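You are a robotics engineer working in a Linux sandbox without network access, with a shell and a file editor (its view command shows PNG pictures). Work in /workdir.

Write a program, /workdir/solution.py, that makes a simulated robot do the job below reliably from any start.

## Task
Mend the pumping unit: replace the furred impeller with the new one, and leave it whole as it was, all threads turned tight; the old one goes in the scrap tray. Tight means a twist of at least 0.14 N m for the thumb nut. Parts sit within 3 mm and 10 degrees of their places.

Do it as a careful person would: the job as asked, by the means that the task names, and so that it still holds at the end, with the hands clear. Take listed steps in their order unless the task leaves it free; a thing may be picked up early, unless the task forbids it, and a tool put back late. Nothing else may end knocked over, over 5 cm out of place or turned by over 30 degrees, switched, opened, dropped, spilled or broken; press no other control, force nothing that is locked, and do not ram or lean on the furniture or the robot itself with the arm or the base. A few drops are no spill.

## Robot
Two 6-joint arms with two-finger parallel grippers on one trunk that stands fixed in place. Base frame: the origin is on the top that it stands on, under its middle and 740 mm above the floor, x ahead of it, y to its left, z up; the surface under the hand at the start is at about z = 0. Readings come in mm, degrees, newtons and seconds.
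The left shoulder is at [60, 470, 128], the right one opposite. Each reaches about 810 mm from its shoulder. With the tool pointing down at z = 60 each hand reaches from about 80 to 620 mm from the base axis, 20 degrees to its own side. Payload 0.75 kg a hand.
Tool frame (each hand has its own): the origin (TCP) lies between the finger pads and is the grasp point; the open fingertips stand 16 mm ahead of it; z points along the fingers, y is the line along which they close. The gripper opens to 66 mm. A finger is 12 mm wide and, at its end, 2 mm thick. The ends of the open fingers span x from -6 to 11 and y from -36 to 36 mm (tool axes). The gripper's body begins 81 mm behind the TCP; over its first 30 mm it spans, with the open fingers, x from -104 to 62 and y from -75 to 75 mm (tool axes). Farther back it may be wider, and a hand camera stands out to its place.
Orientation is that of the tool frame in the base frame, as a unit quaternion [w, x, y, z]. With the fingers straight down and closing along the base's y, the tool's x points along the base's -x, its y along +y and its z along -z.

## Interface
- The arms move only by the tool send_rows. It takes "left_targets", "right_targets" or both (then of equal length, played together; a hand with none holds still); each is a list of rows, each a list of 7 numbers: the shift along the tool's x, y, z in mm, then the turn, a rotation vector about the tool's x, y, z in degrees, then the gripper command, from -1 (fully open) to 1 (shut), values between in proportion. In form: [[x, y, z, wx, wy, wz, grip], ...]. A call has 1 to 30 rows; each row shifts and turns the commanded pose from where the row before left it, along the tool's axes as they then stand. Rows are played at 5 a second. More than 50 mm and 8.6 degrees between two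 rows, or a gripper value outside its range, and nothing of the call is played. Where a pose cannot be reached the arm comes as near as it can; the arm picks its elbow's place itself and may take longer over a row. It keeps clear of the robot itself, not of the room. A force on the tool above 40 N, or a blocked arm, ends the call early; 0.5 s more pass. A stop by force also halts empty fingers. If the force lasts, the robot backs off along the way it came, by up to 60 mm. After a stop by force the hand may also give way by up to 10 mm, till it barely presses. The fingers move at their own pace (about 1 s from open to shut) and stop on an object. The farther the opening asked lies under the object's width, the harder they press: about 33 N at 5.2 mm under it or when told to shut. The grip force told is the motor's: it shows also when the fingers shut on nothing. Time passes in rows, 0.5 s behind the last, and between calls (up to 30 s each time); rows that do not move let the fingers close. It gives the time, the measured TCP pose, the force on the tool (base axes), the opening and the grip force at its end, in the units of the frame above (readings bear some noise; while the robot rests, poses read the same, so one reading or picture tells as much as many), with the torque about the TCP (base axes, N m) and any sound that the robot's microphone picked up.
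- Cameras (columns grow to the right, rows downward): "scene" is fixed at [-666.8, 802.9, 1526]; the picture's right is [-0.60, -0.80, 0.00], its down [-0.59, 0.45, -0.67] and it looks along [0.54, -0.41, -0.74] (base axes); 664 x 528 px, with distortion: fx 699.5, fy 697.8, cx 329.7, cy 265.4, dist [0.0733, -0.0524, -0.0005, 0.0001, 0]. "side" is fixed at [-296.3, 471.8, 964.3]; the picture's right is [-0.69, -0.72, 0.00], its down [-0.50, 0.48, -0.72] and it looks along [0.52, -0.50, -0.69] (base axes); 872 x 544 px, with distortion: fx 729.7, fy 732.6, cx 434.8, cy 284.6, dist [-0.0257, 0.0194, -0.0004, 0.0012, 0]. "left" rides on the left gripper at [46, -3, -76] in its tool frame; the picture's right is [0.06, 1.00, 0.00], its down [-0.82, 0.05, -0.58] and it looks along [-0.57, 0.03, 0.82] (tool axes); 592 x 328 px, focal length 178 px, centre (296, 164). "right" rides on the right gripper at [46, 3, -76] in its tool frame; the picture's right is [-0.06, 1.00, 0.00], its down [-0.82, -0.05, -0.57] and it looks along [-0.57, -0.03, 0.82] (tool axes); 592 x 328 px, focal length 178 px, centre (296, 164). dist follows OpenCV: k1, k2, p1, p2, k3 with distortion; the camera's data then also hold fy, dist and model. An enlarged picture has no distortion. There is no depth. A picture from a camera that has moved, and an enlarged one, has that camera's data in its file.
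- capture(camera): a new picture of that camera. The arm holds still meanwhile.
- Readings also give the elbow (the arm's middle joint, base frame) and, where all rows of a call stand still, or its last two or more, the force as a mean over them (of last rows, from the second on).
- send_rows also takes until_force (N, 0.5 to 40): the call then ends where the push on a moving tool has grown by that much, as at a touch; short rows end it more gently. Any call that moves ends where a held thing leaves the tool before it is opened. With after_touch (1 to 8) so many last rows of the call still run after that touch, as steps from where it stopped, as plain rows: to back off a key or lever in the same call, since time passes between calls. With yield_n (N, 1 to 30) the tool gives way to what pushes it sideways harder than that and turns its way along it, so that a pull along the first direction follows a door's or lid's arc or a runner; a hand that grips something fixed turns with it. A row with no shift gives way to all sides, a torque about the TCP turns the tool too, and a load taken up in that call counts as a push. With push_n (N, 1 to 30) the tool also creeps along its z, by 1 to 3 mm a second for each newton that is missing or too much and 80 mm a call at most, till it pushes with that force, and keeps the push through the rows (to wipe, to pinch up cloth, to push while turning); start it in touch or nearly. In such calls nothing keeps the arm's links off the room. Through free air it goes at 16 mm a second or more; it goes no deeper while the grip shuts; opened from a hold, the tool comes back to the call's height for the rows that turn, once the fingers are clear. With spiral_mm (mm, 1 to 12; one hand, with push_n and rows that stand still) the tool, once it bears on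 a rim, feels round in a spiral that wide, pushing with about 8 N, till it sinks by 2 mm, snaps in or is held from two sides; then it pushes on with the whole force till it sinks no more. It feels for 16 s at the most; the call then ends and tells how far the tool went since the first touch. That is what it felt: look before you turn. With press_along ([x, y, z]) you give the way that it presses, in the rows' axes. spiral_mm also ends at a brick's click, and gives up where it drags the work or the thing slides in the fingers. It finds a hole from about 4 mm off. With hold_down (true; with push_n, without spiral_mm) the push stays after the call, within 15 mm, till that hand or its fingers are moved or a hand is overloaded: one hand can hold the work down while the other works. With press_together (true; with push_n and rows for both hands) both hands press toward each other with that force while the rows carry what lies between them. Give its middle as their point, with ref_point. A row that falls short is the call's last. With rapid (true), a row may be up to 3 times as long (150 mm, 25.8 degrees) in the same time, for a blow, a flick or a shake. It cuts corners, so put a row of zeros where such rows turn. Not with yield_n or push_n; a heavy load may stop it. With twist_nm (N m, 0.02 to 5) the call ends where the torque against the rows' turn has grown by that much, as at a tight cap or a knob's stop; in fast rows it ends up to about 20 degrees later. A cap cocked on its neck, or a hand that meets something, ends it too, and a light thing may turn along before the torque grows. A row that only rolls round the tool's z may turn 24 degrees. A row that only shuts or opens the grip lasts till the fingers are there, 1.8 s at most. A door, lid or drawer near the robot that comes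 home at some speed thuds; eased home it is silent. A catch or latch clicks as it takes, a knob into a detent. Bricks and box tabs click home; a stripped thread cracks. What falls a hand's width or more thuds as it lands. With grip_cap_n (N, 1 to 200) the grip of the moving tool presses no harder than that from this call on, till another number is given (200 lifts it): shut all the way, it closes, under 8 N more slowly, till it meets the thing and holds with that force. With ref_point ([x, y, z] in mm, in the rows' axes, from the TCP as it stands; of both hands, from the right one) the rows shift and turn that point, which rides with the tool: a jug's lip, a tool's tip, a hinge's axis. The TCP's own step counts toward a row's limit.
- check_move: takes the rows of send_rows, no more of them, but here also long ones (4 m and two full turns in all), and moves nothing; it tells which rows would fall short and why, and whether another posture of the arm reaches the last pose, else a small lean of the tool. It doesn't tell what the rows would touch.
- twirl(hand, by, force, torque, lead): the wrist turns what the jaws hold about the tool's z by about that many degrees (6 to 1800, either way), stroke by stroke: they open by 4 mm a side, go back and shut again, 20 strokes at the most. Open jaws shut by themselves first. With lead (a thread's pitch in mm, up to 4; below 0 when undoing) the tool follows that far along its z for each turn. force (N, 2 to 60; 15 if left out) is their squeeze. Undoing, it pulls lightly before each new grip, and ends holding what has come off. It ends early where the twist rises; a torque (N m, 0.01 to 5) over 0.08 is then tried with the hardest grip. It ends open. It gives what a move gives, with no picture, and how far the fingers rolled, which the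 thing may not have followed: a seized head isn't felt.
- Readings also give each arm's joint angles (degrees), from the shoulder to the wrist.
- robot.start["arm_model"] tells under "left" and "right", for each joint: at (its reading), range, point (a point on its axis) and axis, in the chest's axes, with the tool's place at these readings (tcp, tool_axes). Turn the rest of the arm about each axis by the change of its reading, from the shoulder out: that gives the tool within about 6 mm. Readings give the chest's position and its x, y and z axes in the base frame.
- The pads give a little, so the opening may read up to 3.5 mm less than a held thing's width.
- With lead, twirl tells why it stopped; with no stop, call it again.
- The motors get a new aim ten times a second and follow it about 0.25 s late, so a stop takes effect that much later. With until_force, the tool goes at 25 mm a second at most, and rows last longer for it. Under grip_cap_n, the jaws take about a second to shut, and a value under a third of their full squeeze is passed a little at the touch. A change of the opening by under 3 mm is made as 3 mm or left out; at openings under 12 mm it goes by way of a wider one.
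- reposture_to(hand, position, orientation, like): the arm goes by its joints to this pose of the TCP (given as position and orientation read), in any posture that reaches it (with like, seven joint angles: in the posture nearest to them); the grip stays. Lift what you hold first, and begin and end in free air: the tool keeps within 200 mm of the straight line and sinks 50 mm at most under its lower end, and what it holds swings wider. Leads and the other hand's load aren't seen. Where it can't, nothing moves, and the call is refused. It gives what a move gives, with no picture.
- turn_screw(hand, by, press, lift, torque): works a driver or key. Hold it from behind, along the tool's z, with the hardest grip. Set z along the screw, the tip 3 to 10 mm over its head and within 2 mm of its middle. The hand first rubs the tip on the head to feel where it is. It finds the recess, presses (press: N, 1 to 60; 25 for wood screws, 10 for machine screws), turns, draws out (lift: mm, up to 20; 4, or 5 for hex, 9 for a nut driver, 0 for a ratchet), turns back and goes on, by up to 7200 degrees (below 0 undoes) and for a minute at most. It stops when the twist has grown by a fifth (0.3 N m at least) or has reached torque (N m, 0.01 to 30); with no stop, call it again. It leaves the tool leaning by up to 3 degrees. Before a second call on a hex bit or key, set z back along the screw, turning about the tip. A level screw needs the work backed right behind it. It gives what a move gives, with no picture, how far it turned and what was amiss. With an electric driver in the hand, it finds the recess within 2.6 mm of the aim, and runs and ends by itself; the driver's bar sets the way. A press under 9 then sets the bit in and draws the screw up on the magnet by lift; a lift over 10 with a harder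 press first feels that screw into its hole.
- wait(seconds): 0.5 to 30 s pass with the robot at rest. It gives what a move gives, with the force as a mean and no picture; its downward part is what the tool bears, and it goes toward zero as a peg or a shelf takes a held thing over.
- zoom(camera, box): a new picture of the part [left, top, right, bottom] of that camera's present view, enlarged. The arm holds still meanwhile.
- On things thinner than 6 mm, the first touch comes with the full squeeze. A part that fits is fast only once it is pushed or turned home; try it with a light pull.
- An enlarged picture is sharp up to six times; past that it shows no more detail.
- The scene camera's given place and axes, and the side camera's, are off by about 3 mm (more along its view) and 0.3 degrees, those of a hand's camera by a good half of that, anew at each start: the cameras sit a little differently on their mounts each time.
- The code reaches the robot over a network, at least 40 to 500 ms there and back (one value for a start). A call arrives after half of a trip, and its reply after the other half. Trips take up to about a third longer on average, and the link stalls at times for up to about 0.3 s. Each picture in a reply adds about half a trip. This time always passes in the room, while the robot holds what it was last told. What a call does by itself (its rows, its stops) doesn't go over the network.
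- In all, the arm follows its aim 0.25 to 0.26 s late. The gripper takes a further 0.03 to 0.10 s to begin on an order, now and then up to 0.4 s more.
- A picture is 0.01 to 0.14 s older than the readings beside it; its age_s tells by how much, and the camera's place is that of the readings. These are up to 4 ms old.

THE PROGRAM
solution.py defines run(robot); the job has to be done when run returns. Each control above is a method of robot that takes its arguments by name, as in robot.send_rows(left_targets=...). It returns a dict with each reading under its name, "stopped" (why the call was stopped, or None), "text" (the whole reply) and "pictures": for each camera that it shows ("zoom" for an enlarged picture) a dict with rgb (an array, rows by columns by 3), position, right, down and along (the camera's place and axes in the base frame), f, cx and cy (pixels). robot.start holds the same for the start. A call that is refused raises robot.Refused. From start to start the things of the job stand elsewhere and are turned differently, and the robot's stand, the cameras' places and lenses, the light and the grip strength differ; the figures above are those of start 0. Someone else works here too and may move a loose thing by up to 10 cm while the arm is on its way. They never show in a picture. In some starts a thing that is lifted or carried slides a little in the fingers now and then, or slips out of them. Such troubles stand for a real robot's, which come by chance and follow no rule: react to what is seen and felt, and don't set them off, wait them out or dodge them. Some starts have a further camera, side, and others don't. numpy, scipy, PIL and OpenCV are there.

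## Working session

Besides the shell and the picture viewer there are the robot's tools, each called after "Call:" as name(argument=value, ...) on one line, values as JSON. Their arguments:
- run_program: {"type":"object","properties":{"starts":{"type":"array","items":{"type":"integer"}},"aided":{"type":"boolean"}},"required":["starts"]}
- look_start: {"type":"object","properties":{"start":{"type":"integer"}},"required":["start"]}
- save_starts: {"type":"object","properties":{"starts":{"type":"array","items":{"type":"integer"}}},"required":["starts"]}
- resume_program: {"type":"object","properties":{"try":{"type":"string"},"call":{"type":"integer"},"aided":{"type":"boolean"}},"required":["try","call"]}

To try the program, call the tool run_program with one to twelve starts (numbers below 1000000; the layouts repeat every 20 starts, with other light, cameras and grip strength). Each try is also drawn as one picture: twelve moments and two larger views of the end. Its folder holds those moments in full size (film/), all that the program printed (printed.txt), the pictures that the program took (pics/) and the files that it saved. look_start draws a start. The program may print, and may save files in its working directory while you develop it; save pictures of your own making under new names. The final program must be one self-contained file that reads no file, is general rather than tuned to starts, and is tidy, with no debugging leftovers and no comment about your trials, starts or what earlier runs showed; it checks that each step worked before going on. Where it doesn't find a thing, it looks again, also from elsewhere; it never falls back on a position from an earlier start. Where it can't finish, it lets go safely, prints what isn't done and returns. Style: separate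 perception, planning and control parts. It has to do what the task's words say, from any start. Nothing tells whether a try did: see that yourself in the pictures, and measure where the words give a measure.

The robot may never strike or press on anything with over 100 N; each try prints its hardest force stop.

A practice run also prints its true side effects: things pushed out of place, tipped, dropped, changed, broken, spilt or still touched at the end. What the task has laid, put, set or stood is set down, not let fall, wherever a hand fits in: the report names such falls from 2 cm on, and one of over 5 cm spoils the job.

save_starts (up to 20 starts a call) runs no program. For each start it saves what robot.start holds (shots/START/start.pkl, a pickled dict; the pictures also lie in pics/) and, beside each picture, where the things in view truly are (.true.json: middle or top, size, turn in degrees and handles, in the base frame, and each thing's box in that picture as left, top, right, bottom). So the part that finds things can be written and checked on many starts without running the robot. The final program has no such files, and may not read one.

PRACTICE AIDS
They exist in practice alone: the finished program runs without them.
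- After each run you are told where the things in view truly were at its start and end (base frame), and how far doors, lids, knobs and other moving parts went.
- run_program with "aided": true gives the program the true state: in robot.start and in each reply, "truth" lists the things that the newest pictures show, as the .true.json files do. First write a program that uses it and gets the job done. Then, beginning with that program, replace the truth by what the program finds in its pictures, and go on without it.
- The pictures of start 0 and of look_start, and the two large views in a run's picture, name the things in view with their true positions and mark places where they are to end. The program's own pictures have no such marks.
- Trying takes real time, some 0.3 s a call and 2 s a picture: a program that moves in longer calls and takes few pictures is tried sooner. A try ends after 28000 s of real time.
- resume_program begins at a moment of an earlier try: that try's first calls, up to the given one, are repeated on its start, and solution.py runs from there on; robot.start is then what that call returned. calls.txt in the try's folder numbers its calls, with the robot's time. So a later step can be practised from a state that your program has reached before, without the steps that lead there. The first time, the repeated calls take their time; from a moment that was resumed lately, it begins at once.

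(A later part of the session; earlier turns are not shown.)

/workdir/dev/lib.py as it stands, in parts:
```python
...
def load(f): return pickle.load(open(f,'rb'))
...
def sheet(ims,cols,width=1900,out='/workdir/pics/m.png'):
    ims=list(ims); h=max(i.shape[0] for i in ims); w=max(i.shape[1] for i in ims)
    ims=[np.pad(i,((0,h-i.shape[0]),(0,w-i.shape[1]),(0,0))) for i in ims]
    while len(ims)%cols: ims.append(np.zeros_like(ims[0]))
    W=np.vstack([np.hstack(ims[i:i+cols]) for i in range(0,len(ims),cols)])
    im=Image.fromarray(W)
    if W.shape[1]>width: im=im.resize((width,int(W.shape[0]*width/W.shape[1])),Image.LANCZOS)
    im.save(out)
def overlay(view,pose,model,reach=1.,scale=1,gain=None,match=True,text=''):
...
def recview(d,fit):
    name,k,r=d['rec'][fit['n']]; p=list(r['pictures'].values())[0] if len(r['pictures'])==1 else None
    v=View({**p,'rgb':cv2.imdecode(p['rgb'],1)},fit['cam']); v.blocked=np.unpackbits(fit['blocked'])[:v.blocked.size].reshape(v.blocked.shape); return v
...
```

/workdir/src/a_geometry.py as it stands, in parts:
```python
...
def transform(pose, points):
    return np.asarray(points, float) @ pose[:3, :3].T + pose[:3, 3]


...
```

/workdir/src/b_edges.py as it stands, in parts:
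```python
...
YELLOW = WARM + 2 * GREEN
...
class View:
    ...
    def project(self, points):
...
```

```bash
cd /workdir && cat src/g_job.py
```

```text
# ----------------------------------------------------------------------------
# Control: looking about, and handling loose things
# ----------------------------------------------------------------------------

LEANS = (0, 8, -8, 16, -16, 24, -24)


class Bench:
    """Both arms and what they know of the table. The main arm is the one nearer to the pump."""

    def __init__(self, robot, things):
        self.robot = robot
        self.arms = [Arm(robot, side) for side in ("right", "left")]
        self.things = things
        self.table = self.main = self.helper = None
        self.sightings = {arm: [] for arm in self.arms}
        self.views = []

    @property
    def pump(self):
        return self.table.pump

    def rest(self, arm):
        goal = pointing_down([230, arm.nominal.shoulder[1], 330])
        if np.linalg.norm(difference(goal, arm.pose)[:3]) > 30:
            arm.move(at_height(arm.pose, max(arm.pose[2, 3], LOOKOUT_HEIGHT)))
            arm.move(goal)

    def use(self, arm):
        for other in self.arms:
            if other is not arm:
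                self.rest(other)
        return arm

    def arm_for(self, place):
        if level_distance(place, self.main.model.shoulder) < 560:
            return self.main
        return min(self.arms, key=lambda arm: level_distance(place, arm.model.shoulder))

    def fixed_views(self):
        cameras = [camera for camera in ("scene", "side") if camera in self.robot.start["pictures"]]
        return [View(self.robot.capture(camera=camera)["pictures"][camera]) for camera in cameras]

    # The pump, and the arms' own errors

    def survey(self):
        for arm in self.arms:
            self.rest(arm)
        self.views = self.fixed_views()
        self.table = Table(self.locate_pump(), self.things)
        toward_right = self.pump[:3, 3] - [0, 25, 0]
        self.main, self.helper = sorted(self.arms, key=lambda arm: level_distance(toward_right, arm.model.shoulder))
        self.views += self.calibrate(self.helper) + self.calibrate(self.main)
        self.table.learn(self.views)

    def locate_pump(self):
        def views():
            yield from self.views
            for x, arm in itertools.product((250, 120, 380), self.arms):
                self.use(arm).move(lookout(arm.model, np.array([x, 0, 0]), 180, 340))
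                yield arm.look()

        for view in views():
            pump = find_pump(view)
            if pump is not None:
                return stood_up(pump, view.eye)
        raise Trouble("the pump is nowhere to be seen")

    def add_sighting(self, arm, seen):
        if abs(wrap(yaw_of(seen) - yaw_of(self.pump))) > 90:
            seen = seen @ upright((0, 0, 0), 180)
        self.sightings[arm].append((arm.joints, inverse(arm.pose) @ seen))
        arm.model = calibrated(arm.nominal, self.sightings[arm], self.pump)

    def calibrate(self, arm):
        """Corrects the arm's model by looks at the whole pump, and returns their views."""
        looks = []
        for stand_off, height, farthest in ((170, 330, 450), (90, 290, 480), (30, 255, 490), (130, 270, 470), (60, 310, 460)):
            self.use(arm).move(lookout(arm.model, self.pump[:3, 3], stand_off, height, farthest))
            view = arm.look()
            looks.append((view, arm.joints))
            seen = find_pump(view)
            if seen is not None:
                self.add_sighting(arm, seen)
            if len(self.sightings[arm]) == 3:
                break
        if not self.sightings[arm]:
            raise Trouble(f"the {arm.side} hand can't see the pump")
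        for view, joints in looks:
            view.pose = arm.model.forward(joints) @ arm.mount
        return [view for view, _ in looks]

    def sight_pump(self, *hiding):
        """Corrects the main arm's model so that it is exact over the shaft. `hiding` is what is in the way."""
        arm, top = self.main, make_pose(UP * PUMP_TOP)
        view = arm.look(np.vstack([slab_corners(self.pump, slab) for slab in (PUMP_SLABS[0], (0, 0, 40, RIM_HEIGHT))]))
        for points in hiding:
            view.block(points, 0.015)
        fit = measure(view, open_pump_edges, self.pump, [2, 2, 2, 0.5, 0.5, 0.5], 2.5, PUMP_TOP)
        if not fit.good:
            raise Trouble("the pump doesn't look as it should")
        arm.model = arm.model.corrected((self.pump @ top - fit.pose @ top)[:3, 3])

    # Loose things

    def find(self, thing, arm=None):
        """Looks where the thing was last seen, then where pictures suggest it is, then all over."""
        def places():
            if thing.pose is not None:
                yield thing.place * [1, 1, 0]
                self.views = self.fixed_views()
            views = [self.table.masked(view) for view in self.views]
            yield from likely_places(views, thing, self.table.open_places(thing), count=3)
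            yield from level_grid([140, 300], [0, -220, 220, -380, 380]).reshape(-1, 3)

        for place in places():
            if self.look_for(self.use(arm or self.arm_for(place)), thing, place):
                return
        raise Trouble(f"the {thing.name} is nowhere to be seen")

    def look_for(self, arm, thing, place):
        def look(*around):
            view = arm.look(*around)
            if arm.held:
                view.block(arm.held.bulk(arm.held_pose))
            return view

        arm.travel(lookout(arm.model, place, 60 if arm.held else 0))
        view = look()
        places = self.table.open_places(thing)
        places = places[level_distance(places, place) < 200]
        for spot in likely_places([self.table.masked(view)], thing, places, count=3):
            guess = upright(spot, 0 if thing.pose is None else yaw_of(thing.pose))
            fit = measure_on_table(look(thing.bulk(guess), thing.radius / 2 + 8), thing, guess)
            if fit.good:
                thing.pose, thing.lost = upright(fit.pose[:3, 3] * [1, 1, 0], yaw_of(fit.pose)), False
                self.table.learn([view])
                return True
        return False

    def hover(self, arm, part, tool):
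        arm.set_opening(part.gape)
        arm.travel(shifted(tool, UP * part.headroom))

    def grip(self, arm, part, tool, force=200, tolerance=1.0):
        arm.come_down(tool, tolerance)
        arm.shut(min(force, part.squeeze))
        if abs(arm.opening - part.width) > 3:
            arm.set_opening(part.gape)
            raise Trouble(f"the fingers missed the {part.name}")
        arm.held, arm.hold = part, inverse(arm.pose) @ part.pose
        arm.hold[1, 3] = 0

    def pick_up(self, arm, part, leans=(0,)):
        """Takes a part from the table, after a last look at it from close by."""
        tool = self.table.best_grasp(arm.model, part, leans)
        if tool is None:
            raise Trouble(f"there is no room to grip the {part.name}")
        self.hover(self.use(arm), part, tool)
        fit = measure_part(arm.look(part.bulk(part.pose)), part, part.pose, [3, 3, 2], [0.5, 0.5])
        if not fit.good:
            raise Trouble(f"the {part.name} isn't where it was")
        shift = fit.pose[:3, 3] - part.place
        part.pose = shifted(part.pose, shift)
        self.grip(arm, part, shifted(tool, shift))
        arm.move(shifted(arm.pose, UP * 30), step=8)

    def measure_hold(self, arm):
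        """Sees how the part lies in the fingers."""
        fit = measure_held(arm.look(arm.held.bulk(arm.held_pose)), arm.held, arm.held_pose, arm.pose)
        if fit.good:
            arm.hold = inverse(arm.pose) @ fit.pose
        return fit.good

    def let_go(self, arm):
        arm.relax()
        part = arm.release()
        arm.set_opening(part.gape)
        arm.move(shifted(arm.pose, UP * part.headroom), step=8)

    def set_down(self, arm, pose):
        """Stands the held part in this pose; tells whether it got there."""
        arm.travel(shifted(pose, UP * 35) @ inverse(arm.hold))
        self.measure_hold(arm)
        tool = pose @ inverse(arm.hold)
        arm.move(shifted(tool, UP * 5), step=7)
        arm.move(shifted(tool, UP * -3), step=2, touching=True)
        if arm.pose[2, 3] > tool[2, 3] + 5:
            arm.move(shifted(tool, UP * 35), step=8)
            return False
        self.let_go(arm)
        return True

    def park(self, arm, users):
        """Stands the held part on a bare spot from which each of the users can take it."""
        part = arm.held
        for place in itertools.islice(self.table.free_spots(part, [user.model for user in users]), 12):
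            pose = self.table.best_release(arm.model, part, arm.hold, place)
            if pose is not None and self.set_down(arm, pose):
                return
        raise Trouble(f"there is no room to set the {part.name} down")

    def fetch(self, part):
        """Gets a part from the table into the main hand, by way of a better spot if need be."""
        self.find(part)
        if self.table.best_grasp(self.main.model, part) is None:
            arm = self.pick_up_anyhow(part, [self.main, self.helper])
            self.park(arm, {arm, self.main})
            self.find(part)
        self.pick_up(self.main, part)

    def pick_up_anyhow(self, part, arms):
        """Takes the part with the first of these arms that can, and returns that arm."""
        for arm in arms:
            if self.table.best_grasp(arm.model, part, LEANS) is not None:
                self.pick_up(arm, part, LEANS)
                return arm
        raise Trouble(f"the {part.name} is out of reach")

    def clear_hands(self):
        """Leaves both hands empty and high up."""
        for arm in self.arms:
            arm.estimate_aim()
            if arm.pose[2, 3] < TRAVEL_CLEARANCE + 20:
                arm.move(at_height(arm.pose, TRAVEL_CLEARANCE + 30), step=12)
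            if arm.held:
                self.park(arm, [arm])


# ----------------------------------------------------------------------------
# Control: the repair
# ----------------------------------------------------------------------------

WRIST_SWING = 160.0
STROKE_LEAD = 0.71  # mm that the nut travels in one stroke
TIGHT = 0.2  # N m, beyond the wrist's own friction
SEARCH = [(0, 0, 0), (0, 0, 0), (1.2, 0, 3), (-1.2, 0, -3), (0, 1.2, -3), (0, -1.2, 3), (2.2, 0, 6), (-2.2, 0, -6)]
ATTEMPTS = 5


class Repair:
    """The steps of the job. Each can be tried again from wherever it left the parts."""

    def __init__(self, robot):
        things = make_things()
        self.strainer, self.cover, self.nut, self.old, self.new, self.tray = things
        self.bench = Bench(robot, things)
        self.key_yaw = None  # of the shaft's square

    @property
    def arm(self):
        return self.bench.main

    def steps(self):
        return [
            ("look the table over", self.survey),
            ("take off the strainer", partial(self.remove, self.strainer)),
            ("take off the inlet cover", partial(self.remove, self.cover)),
            ("take off the thumb nut", partial(self.remove, self.nut)),
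            ("put the furred impeller in the scrap tray", self.scrap),
            ("fit the new impeller", partial(self.refit, self.new)),
            ("screw the thumb nut tight", partial(self.refit, self.nut)),
            ("put on the inlet cover", partial(self.refit, self.cover)),
            ("put on the strainer", partial(self.refit, self.strainer)),
        ]

    def attempt(self, step):
        """Tries a step till it works; tells whether it did."""
        for number in range(ATTEMPTS):
            try:
                if number:
                    self.bench.clear_hands()
                step()
                return True
            except (Trouble, self.bench.robot.Refused) as trouble:
                print(f"Trouble: {trouble}.")
        return False

    def withdraw(self):
        self.bench.clear_hands()
        for arm in self.bench.arms:
            self.bench.rest(arm)

    def survey(self):
        self.bench.survey()
        for part in (self.strainer, self.cover, self.nut, self.old):
            part.pose = self.on_pump(part.seat)
        self.bench.find(self.tray)
        self.bench.find(self.new)

    def on_pump(self, height, yaw=None):
        return upright(self.bench.pump[:3, 3] + UP * height, yaw_of(self.bench.pump) if yaw is None else yaw)

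    def outward_yaw(self, like=None):
        """The tool's yaw over the pump with the wrist least rolled, up to quarter turns from `like`."""
        yaw = self.arm.model.outward_yaw(self.bench.pump[:3, 3])
        return yaw if like is None else yaw + wrap(like - yaw, 90)

    def inspect(self, part):
        """Looks for the part on the pump from just above; tells whether it is there."""
        bench, guess = self.bench, self.on_pump(part.seat, yaw_of(part.pose))
        if level_distance(self.arm.pose[:3, 3], guess[:3, 3]) > 10 or abs(self.arm.pose[2, 3] - part.seat - 70) > 40:
            bench.hover(bench.use(self.arm), part, part.grasp(self.outward_yaw(), pose=guess))
        bench.sight_pump(part.bulk(guess))
        fit = measure_on_pump(self.arm.look(part.bulk(guess), 14), part, guess)
        if fit.good:
            part.pose, part.lost = fit.pose, False
        return fit.good

    def trace(self, part):
        """Finds a part that fell."""
        if part.lost and not (level_distance(part.place, self.bench.pump[:3, 3]) < 60 and self.inspect(part)):
            self.bench.find(part)

    # Taking apart

    def remove(self, part):
        self.trace(part)
        if not part.lies_about:
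            self.take_off(part)
            self.bench.park(self.arm, [self.arm])

    def take_off(self, part):
        bench, arm = self.bench, self.bench.use(self.arm)
        bench.hover(arm, part, part.grasp(self.outward_yaw()))
        if not self.inspect(part):
            part.lost = True
            raise Trouble(f"the {part.name} isn't to be seen on the pump")
        if part is self.old:
            self.key_yaw = yaw_of(part.pose)
        part.pose = self.on_pump(part.seat if part.is_home else part.place[2], yaw_of(part.pose))
        if part is self.nut:
            self.unscrew()
        else:
            tool = part.grasp(self.outward_yaw(yaw_of(part.pose) + 45 if part.keyed else None))
            bench.hover(arm, part, tool)
            bench.grip(arm, part, tool)
        gripped = arm.pose
        arm.move(shifted(gripped, UP * 8), step=2, touching=True)
        if arm.pose[2, 3] < gripped[2, 3] + 4:
            if not arm.strain(shifted(gripped, UP * max(4, part.entry - part.place[2])), 36, 2):
                bench.let_go(arm)
                raise Trouble(f"the {part.name} doesn't come off")
            arm.estimate_aim()
        arm.move(at_height(gripped, max(arm.pose[2, 3], gripped[2, 3] + part.mouth + 8 - part.place[2])), step=5)

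    def regrip_nut(self, height, wrist, force=200):
        arm, nut = self.arm, self.nut
        if arm.held:
            arm.relax()
            arm.release()
            arm.set_opening(nut.gape)
        arm.roll(wrist - arm.joints[5])
        arm.estimate_aim()
        nut.pose = self.on_pump(height)
        self.bench.grip(arm, nut, nut.grasp(yaw_of(arm.pose)), force, tolerance=1.3)

    def unscrew(self):
        arm, nut = self.arm, self.nut
        start = nut.place[2]
        for stroke in range(14):
            height = min(start + stroke * STROKE_LEAD, nut.entry - 2)
            self.regrip_nut(height, WRIST_SWING)
            if stroke == 0:
                arm.roll(-30, step=4)
            arm.roll(-WRIST_SWING - arm.joints[5], advance=-STROKE_LEAD)
            if height > nut.entry - 4.5:
                before = arm.pose
                arm.move(shifted(before, UP * 5), step=2, touching=True)
                if arm.pose[2, 3] > before[2, 3] + 2.8:
                    return
        self.bench.let_go(arm)
        raise Trouble("the thumb nut doesn't come off")

    def scrap(self):
        bench, old, tray = self.bench, self.old, self.tray

        def into_tray(arm, hold):
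            return bench.table.best_release(arm.model, old, hold, tray.place + UP * tray.floor, tray)

        self.trace(old)
        if not old.lies_about:
            self.take_off(old)
            if into_tray(self.arm, self.arm.hold) is None:
                bench.park(self.arm, bench.arms)
        arm = self.arm
        if not arm.held:
            bench.find(old)
            if tray.holds(old):
                return
            arm = bench.pick_up_anyhow(old, sorted(bench.arms, key=lambda arm: level_distance(tray.place, arm.model.shoulder)))
        bench.find(tray, arm)
        pose = into_tray(arm, arm.hold)
        if pose is None or not bench.set_down(arm, pose):
            raise Trouble("the hand can't get into the scrap tray")
        bench.find(tray, arm)
        bench.find(old, arm)
        if not tray.holds(old):
            raise Trouble("the furred impeller isn't in the scrap tray")

    # Putting together

    def refit(self, part):
        self.remove(part)
        self.bench.fetch(part)
        self.enter(part)
        if part is self.nut:
            self.screw_on()
        else:
            self.press_home(part)

    def home_yaw(self, part):
        """How the held part is to be turned on the pump."""
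        in_hand = yaw_of(self.arm.held_pose) - yaw_of(self.arm.pose)
        if part.keyed:
            return self.outward_yaw(self.key_yaw - in_hand) + in_hand
        return self.outward_yaw() + WRIST_SWING + in_hand if part is self.nut else yaw_of(self.bench.pump)

    def enter(self, part):
        """Lowers the held part into line with the shaft."""
        arm = self.arm
        for x, y, turn in SEARCH:
            arm.travel(self.on_pump(part.mouth + 8, self.home_yaw(part)) @ inverse(arm.hold))
            self.bench.measure_hold(arm)
            self.bench.sight_pump(part.bulk(arm.held_pose))
            tool = shifted(self.on_pump(0, self.home_yaw(part) + turn), [x, y, 0]) @ inverse(arm.hold)
            arm.move(shifted(tool, UP * (part.mouth + 4)), step=6)
            arm.come_down(shifted(tool, UP * (part.mouth + 2)), 0.5)
            arm.move(shifted(tool, UP * (part.entry - 6)), step=2, touching=True)
            if arm.held_pose[2, 3] < part.entry:
                return
            arm.move(shifted(tool, UP * (part.mouth + 8)), step=4)
        raise Trouble(f"the {part.name} doesn't go on")

    def press_home(self, part):
        bench, arm = self.bench, self.arm
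        for _ in range(3):
            if not arm.held:
                bench.grip(arm, part, part.grasp(yaw_of(arm.pose)))
            tool = at_height(arm.pose, arm.pose[2, 3] + part.seat - arm.held_pose[2, 3])
            arm.move(shifted(tool, UP * -2), step=3, touching=True)
            arm.strain(shifted(tool, UP * -10), 32, 3)
            bench.let_go(arm)
            if not self.inspect(part):
                part.lost = True
                break
            if part.is_home:
                return
        raise Trouble(f"the {part.name} doesn't go home")

    def screw_on(self):
        arm, nut = self.arm, self.nut
        idle = []
        for stroke in range(14):
            if stroke:
                self.regrip_nut(max(nut.entry - 2.3 - stroke * STROKE_LEAD, nut.seat), -WRIST_SWING, force=22)
            if not arm.roll(WRIST_SWING - arm.joints[5], step=8, advance=STROKE_LEAD, twist_nm=0.1):
                idle.append(arm.twist)
                continue
            self.bench.let_go(arm)
            if self.inspect(nut) and nut.is_home:
                return self.tighten(np.median(idle or [0.05]) + TIGHT)
        if arm.held:
            self.bench.let_go(arm)
        raise Trouble("the thumb nut doesn't run down its thread")

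    def tighten(self, twist):
        """Turns the nut in small steps till the wrist works with this twist; grips anew where the fingers slip."""
        arm = self.arm
        for _ in range(4):
            self.regrip_nut(self.nut.seat, -60)
            start, readings = arm.pose, [0.0]
            while arm.joints[5] < WRIST_SWING and level_distance(arm.pose[:3, 3], start[:3, 3]) < 1.5:
                arm.roll(2.5)
                readings.append(arm.twist)
                if np.mean(readings[-2:]) > twist:
                    return self.bench.let_go(arm)
        self.bench.let_go(arm)
        raise Trouble("the thumb nut doesn't get tight")


def run(robot):
    repair = Repair(robot)
    steps = repair.steps()
    while steps and repair.attempt(steps[0][1]):
        steps.pop(0)
    repair.attempt(repair.withdraw)
    print("Not done: " + "; ".join(name for name, _ in steps) + "." if steps else "The pump is mended.")
```

```bash
cd /workdir && ls dev runs | head -100 && cat dev/build.sh dev/L dev/lib.py && cat dev/*hook* 2>/dev/null | head -150
```

```text
dev:
L
arm0.py
base.py
build.sh
e1.py
e10.py
e11.py
e12.py
e13.py
e14.py
e15.py
e16.py
e17.py
e18.py
e19.py
e2.py
e20.py
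e21.py
e22.py
e23.py
e3.py
e4.py
e5.py
e6.py
e7.py
e8.py
e9.py
gm.py
hooks.py
kin0.py
kin1.py
kin2.py
layouts.py
lib.py
mont.py
plot.py
pnp0.py
seen.pkl
src_old
t0.py
t1.py
t10.py
t11.py
t12.py
t13.py
t14.py
t2.py
t3.py
t4.py
t5.py
t6.py
t7.py
t8.py
t9.py
t_fing.py
tri.py
x1.py

runs:
002_start9
003_start9
004_start0
004_start1
004_start11
004_start2
004_start6
004_start9
005_start9
006_start0
006_start13
007_start0
008_start9
009_start9
010_start9
011_start9
012_start9
013_start9
014_start9
015_start9
016_start9
017_start9
018_start9
019_start9
020_start9
021_start9
022_start9
023_start9
024_start9
025_start9
026_start9
027_start9
028_start13
029_start20
029_start21
029_start22
029_start25
029_start26
029_start28
029_start32
#!/bin/bash
cd /workdir; cat src/*.py > solution.py; [ "$1" = dev ] && cat dev/hooks.py >> solution.py; python3 -m py_compile solution.py && wc -l solution.py
#!/bin/bash
# L runglob from to [grep-v pattern]
grep -v '^ \[' /workdir/runs/$1/log.txt | awk -v a=$2 -v b=$3 '$1>=a && $1<=b' | grep -v "set_opening\|relax\|sight_pump\|measure_hold\|let_go${4:+\|$4}" | sed 's/  */ /g' | cut -c1-150
import sys,pickle,glob,json,time
sys.path.insert(0,'/workdir/dev')
for _f in sorted(glob.glob('/workdir/src/*.py')): exec(compile(open(_f).read(),_f,'exec'))
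from PIL import Image
np.set_printoptions(precision=2,suppress=True,linewidth=170)
def load(f): return pickle.load(open(f,'rb'))
campose=camera_pose
def toolpose(r,h): return make_pose(r[h+'_position'],Rotation.from_quat(np.roll(r[h+'_orientation'],-1)).as_matrix())
def sheet(ims,cols,width=1900,out='/workdir/pics/m.png'):
    ims=list(ims); h=max(i.shape[0] for i in ims); w=max(i.shape[1] for i in ims)
    ims=[np.pad(i,((0,h-i.shape[0]),(0,w-i.shape[1]),(0,0))) for i in ims]
    while len(ims)%cols: ims.append(np.zeros_like(ims[0]))
    W=np.vstack([np.hstack(ims[i:i+cols]) for i in range(0,len(ims),cols)])
    im=Image.fromarray(W)
    if W.shape[1]>width: im=im.resize((width,int(W.shape[0]*width/W.shape[1])),Image.LANCZOS)
    im.save(out)
def overlay(view,pose,model,reach=1.,scale=1,gain=None,match=True,text=''):
    im=view.raw.astype(np.float32); g=gain or 170/np.percentile(im,80)
    im=np.clip(im*g,0,255).astype(np.uint8); im[view.blocked>0]=(im[view.blocked>0]*.6+[0,0,60]).astype(np.uint8)
    im=cv2.resize(im,None,fx=scale,fy=scale,interpolation=cv2.INTER_CUBIC)
    if model is not None:
        e=model(transform(inverse(pose),view.eye)) if callable(model) else model; px=view.project(transform(pose,e.points))
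        pl,n,c=match_edges(view,pose,e,reach)
        f=lambda p:tuple(int(x) for x in np.clip(((p+.5)*scale-.5)*16,-1e6,1e6))
        tol=np.maximum(1.2,.3*view.focal[0]/np.linalg.norm(transform(pose,e.points)-view.eye,axis=1))
        for p,q,cc,t in zip(px,pl,c,tol):
            if not np.isfinite(cc): continue
            ok=cc>.03
            cv2.circle(im,f(p),20,(255,255,0) if ok and np.linalg.norm(p-q)<t else (255,0,255),-1,cv2.LINE_AA,4)
    if text: cv2.putText(im,text,(4,16),0,.5,(0,0,0),3); cv2.putText(im,text,(4,16),0,.5,(0,255,255),1)
    return im
def mount(h):
    s=1 if h=='left' else -1
    return make_pose([46.5,-2.75*s,-75.45],Rotation.from_matrix([[0.06*s,-0.8168,-0.5738],[0.9982,0.0491*s,0.0343*s],[0,-0.5748,0.8183]]).as_matrix())
def block_fingers(v,op,tool):
    for s in (1,-1): v.block(transform(tool,finger_bulk(op,s)),.015)
def fit_mount(pic,h,op):
    v=View(pic,mount(h))
    f=fit_model(v,partial(finger_edges,op),np.eye(4),[3,3,3,.01,.01,.01],[8,5,3,1.5,1])
    return inverse(f.pose)@mount(h)
def truth0(n):
    T={}
    for f in glob.glob(f'/workdir/shots/{n%20}/**/*.true.json',recursive=True):
        for t in json.load(open(f))['things']: T[t['name']]=t
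    return T
def bundle(items,model,G,free,reach=2.,iters=3,slack=(30,30,30,10,10,10),pivot=0,prior=3.):
    """items: list of [view,pose,model]; refines G[free] and the poses in place"""
    for it in range(iters):
        H=np.eye(len(free))/prior**2; g=np.zeros(len(free)); keep=[]; tot=[]
        for item in items:
            v,pose=item[:2]; mdl=item[2] if len(item)>2 else model
            sl=item[3] if len(item)>3 else slack
            eye=transform(inverse(pose),v.eye); e=mdl(eye,G)
            pl,n,c=match_edges(v,pose,e,reach); ok=np.nan_to_num(c)>.04
            if ok.sum()<10: keep.append(None); continue
            res=lambda P,pts:np.sum((v.project(transform(P,pts))-pl)*n,1)[ok]
            r=res(pose,e.points); w=1/(1+(r/(.35*reach+.4))**2)**2; tot+=list(r)
            at=lambda x,pose=pose:nudged(pose,x,pivot)
            Jp=np.array([res(at(s),e.points)-r for s in np.eye(6)*1e-3]).T/1e-3
            Jg=[]
            for k in free:
                e2=mdl(eye,{**G,k:G[k]+1e-6})
                Jg.append((res(pose,e2.points)-r)/1e-6 if len(e2)==len(e) else 0*r)
            Jg=np.array(Jg).T.reshape(len(r),len(free))
            A=Jp.T@(Jp*w[:,None])+np.diag(np.array(sl,float)**-2); B=Jp.T@(Jg*w[:,None]); a=Jp.T@(w*r)
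            Ai=np.linalg.inv(A)
            H+=Jg.T@(Jg*w[:,None])-B.T@Ai@B; g+=Jg.T@(w*r)-B.T@Ai@a; keep.append((Ai,B,a,at))
        dG=-np.linalg.solve(H,g) if free else np.zeros(0)
        for k,x in zip(free,dG): G[k]+=x
        for item,kp in zip(items,keep):
            if kp: Ai,B,a,at=kp; item[1]=at(-Ai@(a+B@dG))
    sd=np.sqrt(np.diag(np.linalg.inv(H)))*.5 if free else []
    print('med|r| %.2f n %d'%(np.median(np.abs(tot)),len(tot)),' '.join(f'{k}={G[k]:.2f}±{s:.2f}' for k,s in zip(free,sd)))
def recview(d,fit):
    name,k,r=d['rec'][fit['n']]; p=list(r['pictures'].values())[0] if len(r['pictures'])==1 else None
    v=View({**p,'rgb':cv2.imdecode(p['rgb'],1)},fit['cam']); v.blocked=np.unpackbits(fit['blocked'])[:v.blocked.size].reshape(v.blocked.shape); return v
def rectify(v,pose,z,half=30,ppm=10):
    g=(np.arange(2*half*ppm)+.5)/ppm-half; P=np.stack([*np.meshgrid(g,-g),np.full((len(g),len(g)),z)],-1)
    px=v.project(transform(pose,P)).astype(np.float32); im=cv2.remap(v.raw,px,None,cv2.INTER_CUBIC); im=np.clip(im*(200/np.percentile(im,95)),0,255).astype(np.uint8)
    for t in range(-half,half,5):
        for s in range(-half,half,5): cv2.circle(im,((t+half)*ppm,(s+half)*ppm),2 if t and s else 3,(0,255,255),-1)
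    return im


# ---- development hooks (not part of the final program) ----
import pickle, time, traceback, sys, os
np.set_printoptions(precision=1, suppress=True, linewidth=170)
LOG = open('log.txt', 'w'); REC = []; STATE = dict(n=0, t=0, truth={}, depth=0, fits=[])
def log(*a): print(f"{STATE['n']:4d} {STATE['t']:6.1f}", ' ' * STATE['depth'], *a, file=LOG, flush=True)
class Spy:
    def __init__(s, robot): s.r = robot; s.start = robot.start; s.Refused = robot.Refused; s.keep('start', {}, robot.start)
    def keep(s, name, k, r):
        r2 = dict(r); r2['pictures'] = {c: {**p, 'rgb': cv2.imencode('.png', p['rgb'])[1]} for c, p in r['pictures'].items()}
        REC.append((name, k, r2)); STATE['t'] = r.get('t', STATE['t'])
        if r['pictures']: STATE['truth'] = {t['name']: t for t in r.get('truth', [])}; STATE['pic'] = STATE['n']
    def __getattr__(s, name):
        def call(**k):
            r = getattr(s.r, name)(**k); STATE['n'] += 1; s.keep(name, k, r)
            extra = [l for l in r['text'].split('\n') if not l.startswith(('right_', 'left_', 'chest', 't:', 'left joints', 'right joints'))] if name == 'send_rows' else []
            if extra: log('!!', ' | '.join(extra)[:300])
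            return r
        return call
def brief(x):
    if isinstance(x, np.ndarray) and x.shape == (4, 4): return f"<{x[0,3]:.1f} {x[1,3]:.1f} {x[2,3]:.1f} y{yaw_of(x):.1f} t{tilt_of(x):.1f}>"
    if isinstance(x, Fit): return f"{brief(x.pose)} {x.share:.2f}/{x.count}"
    if isinstance(x, Thing): return x.name
    if isinstance(x, Arm): return x.side
    if isinstance(x, (float, np.floating)): return f'{x:.2f}'
    if isinstance(x, np.ndarray) and x.ndim > 1: return '.'
    if isinstance(x, (int, str, bool, type(None), np.ndarray, np.bool_)): return str(x)
    return '.'
def trace(cls, names, after=None):
    for name in names:
        if not hasattr(cls, name): continue
        def wrapper(self, *a, _f=getattr(cls, name), _n=name, **k):
            if not after: log(_n, *map(brief, a)); STATE['depth'] += 1
            try: r = _f(self, *a, **k)
            except Exception as e:
                log(_n, 'raised', repr(e)); raise
            finally:
                if not after: STATE['depth'] -= 1
            if after: log(_n, after(self, a, r))
            return r
        setattr(cls, name, wrapper)
def armstate(arm, a, r):
    e = f"err {-difference(arm.model.within_reach(a[0]), arm.pose)}" if a and isinstance(a[0], np.ndarray) and a[0].shape == (4, 4) else ' '.join(map(brief, a))
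    return f"{arm.side[0]} {e} at {brief(arm.pose)} F{arm.force} tw {arm.twist:.2f} o {arm.opening:.1f} q6 {arm.joints[5]:.0f} {'' if r is None else r}"
trace(Arm, ['move', 'settle', 'shut', 'relax', 'roll', 'strain', 'set_opening'], armstate)
trace(Bench, [n for n, f in vars(Bench).items() if callable(f) and n not in ('__init__', 'use', 'arm_for', 'rest')])
trace(Repair, [n for n, f in vars(Repair).items() if callable(f) and n not in ('__init__', 'on_pump', 'outward_yaw', 'home_yaw', 'steps', 'attempt', 'trace')])
def true_of(name):
    t = STATE['truth'].get(name)
    return '' if t is None else f"TRUE {t['centre'][:2]} z{t['foot_top_z'][0]} y{t['yaw']} t{t['tilt']}"
def spy_fit(name):
    f = globals()[name]
    def wrapper(view, *a, **k):
        STATE['in'] = STATE.get('in', 0) + 1
        try: r = f(view, *a, **k)
        finally: STATE['in'] -= 1
        if not STATE['in']:
            thing = a[0] if a and isinstance(a[0], Thing) else None
            log('*', name, *map(brief, a[:2]), '->', brief(r), true_of(thing.name if thing else 'strainer'))
            STATE['fits'].append(dict(fn=name, n=STATE.get('pic'), cam=view.pose.copy(), f=view.focal, thing=thing and thing.name, args=[x for x in a if isinstance(x, (np.ndarray, list, float))],
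                pose=getattr(r, 'pose', r), share=getattr(r, 'share', 1), truth=STATE['truth'], blocked=np.packbits(view.blocked), fingers=STATE.get('fingers')))
        return r
    globals()[name] = wrapper
for _n in [n for n in list(globals()) if n.startswith('measure') and n != 'measure_mount'] + ['find_pump']: spy_fit(_n)
_look = Arm.look
def look(self, *a, **k):
    STATE['fingers'] = (self.pose, self.opening); return _look(self, *a, **k)
Arm.look = look
_run = run
def run(robot):
    t0 = time.time()
    try: _run(Spy(robot))
    except Exception: log(traceback.format_exc()); print(traceback.format_exc()[-600:])
    finally:
        pickle.dump(dict(rec=REC, fits=STATE['fits']), open('rec.pkl', 'wb'))
        print('calls', STATE['n'], 'sim', STATE['t'], 'real', round(time.time() - t0), 'cpu', round(time.process_time()))
```

```bash
cd /workdir && ls runs | tail -20 && cat > dev/t15.py <<'E'
from lib import *
ims=[]
for run in ['033_start0','033_start9']:
    d=load(f'/workdir/runs/{run}/rec.pkl')
    for f in d['fits']:
        if f['thing']=='thumb nut':
            v=recview(d,f); t=f['truth'].get('thumb nut')
            print(run,f['fn'],f['n'],f['pose'][:3,3],round(f['share'],2),t and (t['centre'],t['foot_top_z'],t['yaw']),v.raw.shape, np.linalg.norm(v.eye-f['pose'][:3,3]).round())
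            if len(ims)<9: ims.append(overlay(v,f['pose'],nut_edges,text=f"{run} {f['fn']} {f['n']}"))
sheet(ims,3)
E
cd dev && python3 t15.py
```

```text
024_start9
025_start9
026_start9
027_start9
028_start13
029_start20
029_start21
029_start22
029_start25
029_start26
029_start28
029_start32
029_start33
029_start35
029_start37
030_start0
031_start0
032_start0
033_start0
033_start9
033_start0 measure_on_pump 90 [250.36  -7.03 163.96] 0.56 ([250.0, 0.0, 169.0], [163.0, 176.0], -90.0) (328, 592, 3) 132.0
033_start0 measure_held 148 [392.2  -95.69  36.9 ] 0.7 ([391.0, -88.0, 42.0], [35.0, 48.0], 169.0) (328, 592, 3) 107.0
033_start9 measure_on_pump 80 [293.45 100.39 162.98] 0.51 ([300.0, 100.0, 169.0], [163.0, 176.0], -90.0) (328, 592, 3) 131.0
033_start9 measure_on_pump 83 [293.64 100.29 163.4 ] 0.45 ([300.0, 100.0, 169.0], [163.0, 176.0], -90.0) (328, 592, 3) 166.0
033_start9 measure_on_table 92 [ 344.97 -108.53    0.3 ] 0.44 ([300.0, 100.0, 169.0], [163.0, 176.0], -90.0) (328, 592, 3) 395.0
033_start9 measure_on_table 93 [ 309.29 -127.7    -0.04] 0.22 ([300.0, 100.0, 169.0], [163.0, 176.0], -90.0) (328, 592, 3) 393.0
033_start9 measure_on_table 94 [ 294.76 -135.78   -0.01] 0.19 ([300.0, 100.0, 169.0], [163.0, 176.0], -90.0) (328, 592, 3) 394.0
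033_start9 measure_on_table 97 [ 345.34 -109.15    0.04] 0.46 ([300.0, 100.0, 169.0], [163.0, 176.0], -90.0) (328, 592, 3) 396.0
033_start9 measure_on_table 98 [ 330.1  -116.63   -0.02] 0.19 ([300.0, 100.0, 169.0], [163.0, 176.0], -90.0) (328, 592, 3) 395.0
033_start9 measure_on_table 99 [ 299.14 -127.36   -0.04] 0.19 ([300.0, 100.0, 169.0], [163.0, 176.0], -90.0) (328, 592, 3) 397.0
033_start9 measure_on_table 102 [ 346.78 -113.71    0.14] 0.31 ([300.0, 100.0, 169.0], [163.0, 176.0], -90.0) (328, 592, 3) 381.0
033_start9 measure_on_table 103 [ 345.9  -113.83   -0.17] 0.29 ([300.0, 100.0, 169.0], [163.0, 176.0], -90.0) (328, 592, 3) 382.0
033_start9 measure_on_table 104 [ 389.49 -188.98    0.02] 0.23 ([300.0, 100.0, 169.0], [163.0, 176.0], -90.0) (328, 592, 3) 389.0
033_start9 measure_on_table 113 [ 236.46 -184.3     0.17] 0.28 ([300.0, 100.0, 169.0], [163.0, 176.0], -90.0) (328, 592, 3) 401.0
033_start9 measure_on_table 114 [ 245.23 -177.46   -0.07] 0.25 ([300.0, 100.0, 169.0], [163.0, 176.0], -90.0) (328, 592, 3) 405.0
033_start9 measure_on_table 123 [ 282.74 -265.06    0.05] 0.22 ([300.0, 100.0, 169.0], [163.0, 176.0], -90.0) (328, 592, 3) 407.0
033_start9 measure_on_table 130 [ 236.54 -175.35    0.06] 0.63 ([300.0, 100.0, 169.0], [163.0, 176.0], -90.0) (328, 592, 3) 446.0
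033_start9 measure_on_table 131 [ 347.58 -115.58   -0.1 ] 0.19 ([300.0, 100.0, 169.0], [163.0, 176.0], -90.0) (328, 592, 3) 424.0
033_start9 measure_on_table 136 [ 348.71 -110.91   -0.02] 0.52 ([300.0, 100.0, 169.0], [163.0, 176.0], -90.0) (328, 592, 3) 410.0
033_start9 measure_on_table 137 [ 331.25 -120.26    0.14] 0.33 ([300.0, 100.0, 169.0], [163.0, 176.0], -90.0) (328, 592, 3) 404.0
033_start9 measure_on_table 138 [ 329.9  -121.08    0.04] 0.27 ([300.0, 100.0, 169.0], [163.0, 176.0], -90.0) (328, 592, 3) 403.0
033_start9 measure_on_table 143 [399.83 375.47   0.05] 0.16 ([300.0, 100.0, 169.0], [163.0, 176.0], -90.0) (328, 592, 3) 422.0
033_start9 measure_on_table 144 [387.84 358.61  -0.25] 0.09 ([300.0, 100.0, 169.0], [163.0, 176.0], -90.0) (328, 592, 3) 414.0
033_start9 measure_on_table 145 [391.69 323.21  -0.01] 0.18 ([300.0, 100.0, 169.0], [163.0, 176.0], -90.0) (328, 592, 3) 406.0
033_start9 measure_on_table 150 [ 282.01 -263.97   -0.23] 0.2 ([300.0, 100.0, 169.0], [163.0, 176.0], -90.0) (328, 592, 3) 401.0
033_start9 measure_on_table 155 [392.24 307.12   0.01] 0.14 ([300.0, 100.0, 169.0], [163.0, 176.0], -90.0) (328, 592, 3) 414.0
033_start9 measure_on_table 156 [470.   331.49  -0.08] 0.27 ([300.0, 100.0, 169.0], [163.0, 176.0], -90.0) (328, 592, 3) 441.0
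033_start9 measure_on_table 157 [385.11 350.5    0.08] 0.18 ([300.0, 100.0, 169.0], [163.0, 176.0], -90.0) (328, 592, 3) 404.0
033_start9 measure_on_pump 162 [293.47 100.43 164.22] 0.58 ([300.0, 100.0, 169.0], [163.0, 176.0], -90.0) (328, 592, 3) 130.0
033_start9 measure_on_pump 166 [293.51 100.19 164.03] 0.54 ([300.0, 100.0, 169.0], [163.0, 176.0], -90.0) (328, 592, 3) 135.0
033_start9 measure_on_pump 169 [293.6  100.39 161.8 ] 0.49 ([300.0, 100.0, 169.0], [163.0, 176.0], -90.0) (328, 592, 3) 166.0
033_start9 measure_on_table 178 [ 345.23 -108.79    0.06] 0.46 ([300.0, 100.0, 169.0], [163.0, 176.0], -90.0) (328, 592, 3) 398.0
033_start9 measure_on_table 179 [ 342.27 -108.97   -0.15] 0.17 ([300.0, 100.0, 169.0], [163.0, 176.0], -90.0) (328, 592, 3) 398.0
033_start9 measure_on_table 180 [ 289.34 -138.98   -0.13] 0.23 ([300.0, 100.0, 169.0], [163.0, 176.0], -90.0) (328, 592, 3) 397.0
033_start9 measure_on_table 183 [ 346.95 -113.24    0.2 ] 0.27 ([300.0, 100.0, 169.0], [163.0, 176.0], -90.0) (328, 592, 3) 384.0
033_start9 measure_on_table 184 [ 347.   -113.33   -0.03] 0.3 ([300.0, 100.0, 169.0], [163.0, 176.0], -90.0) (328, 592, 3) 385.0
033_start9 measure_on_table 185 [ 390.36 -189.13   -0.01] 0.17 ([300.0, 100.0, 169.0], [163.0, 176.0], -90.0) (328, 592, 3) 391.0
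033_start9 measure_on_table 188 [ 346.97 -113.71    0.2 ] 0.3 ([300.0, 100.0, 169.0], [163.0, 176.0], -90.0) (328, 592, 3) 381.0
033_start9 measure_on_table 189 [ 338.37 -111.14   -0.12] 0.15 ([300.0, 100.0, 169.0], [163.0, 176.0], -90.0) (328, 592, 3) 382.0
033_start9 measure_on_table 190 [ 396.71 -205.23    0.01] 0.18 ([300.0, 100.0, 169.0], [163.0, 176.0], -90.0) (328, 592, 3) 392.0
033_start9 measure_on_table 199 [ 236.99 -182.59    0.13] 0.25 ([300.0, 100.0, 169.0], [163.0, 176.0], -90.0) (328, 592, 3) 402.0
033_start9 measure_on_table 200 [ 297.63 -264.29    0.04] 0.25 ([300.0, 100.0, 169.0], [163.0, 176.0], -90.0) (328, 592, 3) 417.0
033_start9 measure_on_table 201 [ 321.37 -134.44   -0.05] 0.35 ([300.0, 100.0, 169.0], [163.0, 176.0], -90.0) (328, 592, 3) 446.0
033_start9 measure_on_table 210 [ 287.57 -262.6     0.2 ] 0.2 ([300.0, 100.0, 169.0], [163.0, 176.0], -90.0) (328, 592, 3) 410.0
033_start9 measure_on_table 217 [ 236.09 -174.55    0.07] 0.62 ([300.0, 100.0, 169.0], [163.0, 176.0], -90.0) (328, 592, 3) 449.0
033_start9 measure_on_table 218 [ 347.07 -115.39   -0.04] 0.23 ([300.0, 100.0, 169.0], [163.0, 176.0], -90.0) (328, 592, 3) 427.0
033_start9 measure_on_table 219 [ 347.18 -115.46   -0.  ] 0.21 ([300.0, 100.0, 169.0], [163.0, 176.0], -90.0) (328, 592, 3) 427.0
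033_start9 measure_on_table 224 [ 348.87 -111.5     0.26] 0.46 ([300.0, 100.0, 169.0], [163.0, 176.0], -90.0) (328, 592, 3) 412.0
033_start9 measure_on_table 225 [ 348.92 -111.6     0.05] 0.46 ([300.0, 100.0, 169.0], [163.0, 176.0], -90.0) (328, 592, 3) 413.0
033_start9 measure_on_table 226 [ 304.91 -135.55   -0.12] 0.19 ([300.0, 100.0, 169.0], [163.0, 176.0], -90.0) (328, 592, 3) 399.0
033_start9 measure_on_table 231 [397.26 372.96   0.  ] 0.19 ([300.0, 100.0, 169.0], [163.0, 176.0], -90.0) (328, 592, 3) 418.0
033_start9 measure_on_table 232 [391.7  324.17  -0.08] 0.18 ([300.0, 100.0, 169.0], [163.0, 176.0], -90.0) (328, 592, 3) 404.0
033_start9 measure_on_table 233 [387.94 358.51  -0.09] 0.1 ([300.0, 100.0, 169.0], [163.0, 176.0], -90.0) (328, 592, 3) 411.0
033_start9 measure_on_table 238 [ 283.57 -263.1     0.07] 0.2 ([300.0, 100.0, 169.0], [163.0, 176.0], -90.0) (328, 592, 3) 400.0
033_start9 measure_on_table 243 [470.2  331.29   0.06] 0.23 ([300.0, 100.0, 169.0], [163.0, 176.0], -90.0) (328, 592, 3) 441.0
033_start9 measure_on_table 244 [391.55 307.85  -0.04] 0.15 ([300.0, 100.0, 169.0], [163.0, 176.0], -90.0) (328, 592, 3) 413.0
033_start9 measure_on_table 245 [385.21 349.51  -0.09] 0.16 ([300.0, 100.0, 169.0], [163.0, 176.0], -90.0) (328, 592, 3) 405.0
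033_start9 measure_on_pump 250 [293.55 100.47 165.17] 0.54 ([300.0, 100.0, 169.0], [163.0, 176.0], -90.0) (328, 592, 3) 130.0
033_start9 measure_on_table 259 [ 331.24 -115.8    -0.11] 0.24 ([300.0, 100.0, 169.0], [163.0, 176.0], -90.0) (328, 592, 3) 395.0
033_start9 measure_on_table 260 [ 345.26 -108.86    0.12] 0.44 ([300.0, 100.0, 169.0], [163.0, 176.0], -90.0) (328, 592, 3) 396.0
033_start9 measure_on_table 261 [ 276.4  -146.12   -0.21] 0.21 ([300.0, 100.0, 169.0], [163.0, 176.0], -90.0) (328, 592, 3) 396.0
033_start9 measure_on_table 264 [ 347.44 -113.7     0.44] 0.31 ([300.0, 100.0, 169.0], [163.0, 176.0], -90.0) (328, 592, 3) 383.0
033_start9 measure_on_table 265 [ 358.61 -226.06    0.02] 0.14 ([300.0, 100.0, 169.0], [163.0, 176.0], -90.0) (328, 592, 3) 390.0
033_start9 measure_on_table 266 [ 395.31 -206.07    0.17] 0.18 ([300.0, 100.0, 169.0], [163.0, 176.0], -90.0) (328, 592, 3) 392.0
033_start9 measure_on_table 269 [ 344.61 -109.18    0.07] 0.42 ([300.0, 100.0, 169.0], [163.0, 176.0], -90.0) (328, 592, 3) 393.0
033_start9 measure_on_table 270 [ 306.61 -129.62    0.08] 0.17 ([300.0, 100.0, 169.0], [163.0, 176.0], -90.0) (328, 592, 3) 393.0
033_start9 measure_on_table 271 [ 295.97 -132.15    0.25] 0.19 ([300.0, 100.0, 169.0], [163.0, 176.0], -90.0) (328, 592, 3) 394.0
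033_start9 measure_on_table 280 [ 249.68 -174.35   -0.07] 0.26 ([300.0, 100.0, 169.0], [163.0, 176.0], -90.0) (328, 592, 3) 409.0
033_start9 measure_on_table 281 [ 280.31 -264.22   -0.09] 0.26 ([300.0, 100.0, 169.0], [163.0, 176.0], -90.0) (328, 592, 3) 411.0
033_start9 measure_on_table 282 [ 238.95 -182.03    0.09] 0.22 ([300.0, 100.0, 169.0], [163.0, 176.0], -90.0) (328, 592, 3) 403.0
033_start9 measure_on_table 291 [ 282.53 -265.03   -0.01] 0.25 ([300.0, 100.0, 169.0], [163.0, 176.0], -90.0) (328, 592, 3) 410.0
033_start9 measure_on_table 298 [ 347.82 -115.7    -0.05] 0.23 ([300.0, 100.0, 169.0], [163.0, 176.0], -90.0) (328, 592, 3) 423.0
033_start9 measure_on_table 299 [ 237.11 -170.68    0.03] 0.37 ([300.0, 100.0, 169.0], [163.0, 176.0], -90.0) (328, 592, 3) 442.0
033_start9 measure_on_table 304 [ 348.8  -111.18    0.06] 0.45 ([300.0, 100.0, 169.0], [163.0, 176.0], -90.0) (328, 592, 3) 410.0
033_start9 measure_on_table 305 [ 348.5  -111.35    0.04] 0.53 ([300.0, 100.0, 169.0], [163.0, 176.0], -90.0) (328, 592, 3) 410.0
033_start9 measure_on_table 306 [ 332.26 -119.73   -0.13] 0.27 ([300.0, 100.0, 169.0], [163.0, 176.0], -90.0) (328, 592, 3) 404.0
033_start9 measure_on_table 311 [399.84 375.3    0.04] 0.16 ([300.0, 100.0, 169.0], [163.0, 176.0], -90.0) (328, 592, 3) 420.0
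033_start9 measure_on_table 312 [396.7  373.31  -0.12] 0.16 ([300.0, 100.0, 169.0], [163.0, 176.0], -90.0) (328, 592, 3) 418.0
033_start9 measure_on_table 313 [391.69 323.11  -0.04] 0.18 ([300.0, 100.0, 169.0], [163.0, 176.0], -90.0) (328, 592, 3) 405.0
033_start9 measure_on_table 318 [ 283.06 -264.24   -0.13] 0.18 ([300.0, 100.0, 169.0], [163.0, 176.0], -90.0) (328, 592, 3) 403.0
033_start9 measure_on_table 323 [390.91 307.87  -0.09] 0.17 ([300.0, 100.0, 169.0], [163.0, 176.0], -90.0) (328, 592, 3) 414.0
033_start9 measure_on_table 324 [470.74 332.54  -0.13] 0.27 ([300.0, 100.0, 169.0], [163.0, 176.0], -90.0) (328, 592, 3) 442.0
033_start9 measure_on_table 325 [396.57 360.59   0.06] 0.2 ([300.0, 100.0, 169.0], [163.0, 176.0], -90.0) (328, 592, 3) 408.0
```

View /workdir/pics/m.png

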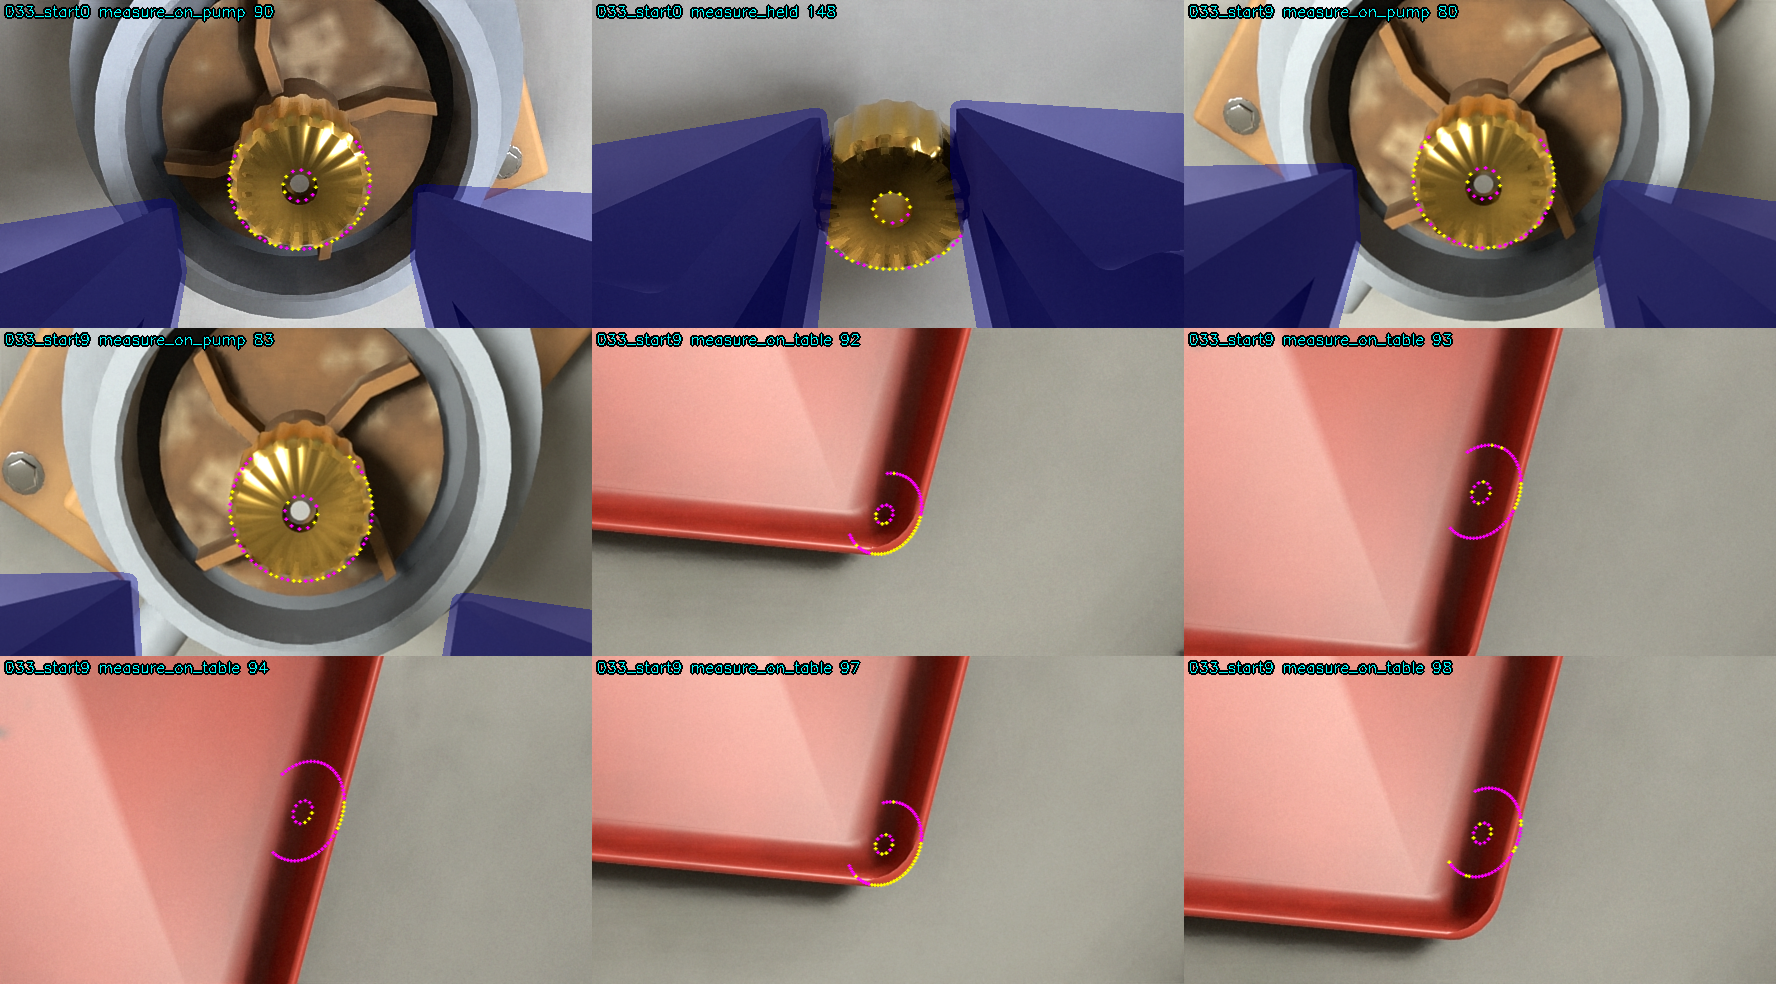

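```bash
cd /workdir && cat > dev/t15.py <<'E'
from lib import *
ims=[]
for run,ns in [('033_start0',(90,148)),('033_start9',(80,83))]:
    d=load(f'/workdir/runs/{run}/rec.pkl')
    for f in d['fits']:
        if f['thing']=='thumb nut' and f['n'] in ns:
            v=recview(d,f); 
            c=v.project(transform(f['pose'],[0,0,9.])).astype(int); x0=c[0]-115; y0=max(0,min(c[1]-115,328-230))
            crop=lambda im:cv2.resize(im[y0:y0+230,x0:x0+230],None,fx=2,fy=2,interpolation=cv2.INTER_CUBIC)
            L=v.layers; Y=L@YELLOW/(L[...,0]+10); G=L[...,2]/(L[...,0]+10)
            g=lambda a,lo,hi:np.repeat(np.clip((a-lo)/(hi-lo)*255,0,255).astype(np.uint8)[...,None],3,2)
            ims+= [crop(v.raw),crop(g(L@YELLOW,0,200)),crop(g(Y,0,1.8)),crop(g(G,-.1,.35))]
sheet(ims,4)
E
cd dev && python3 t15.py
```

```text
(no output)
```

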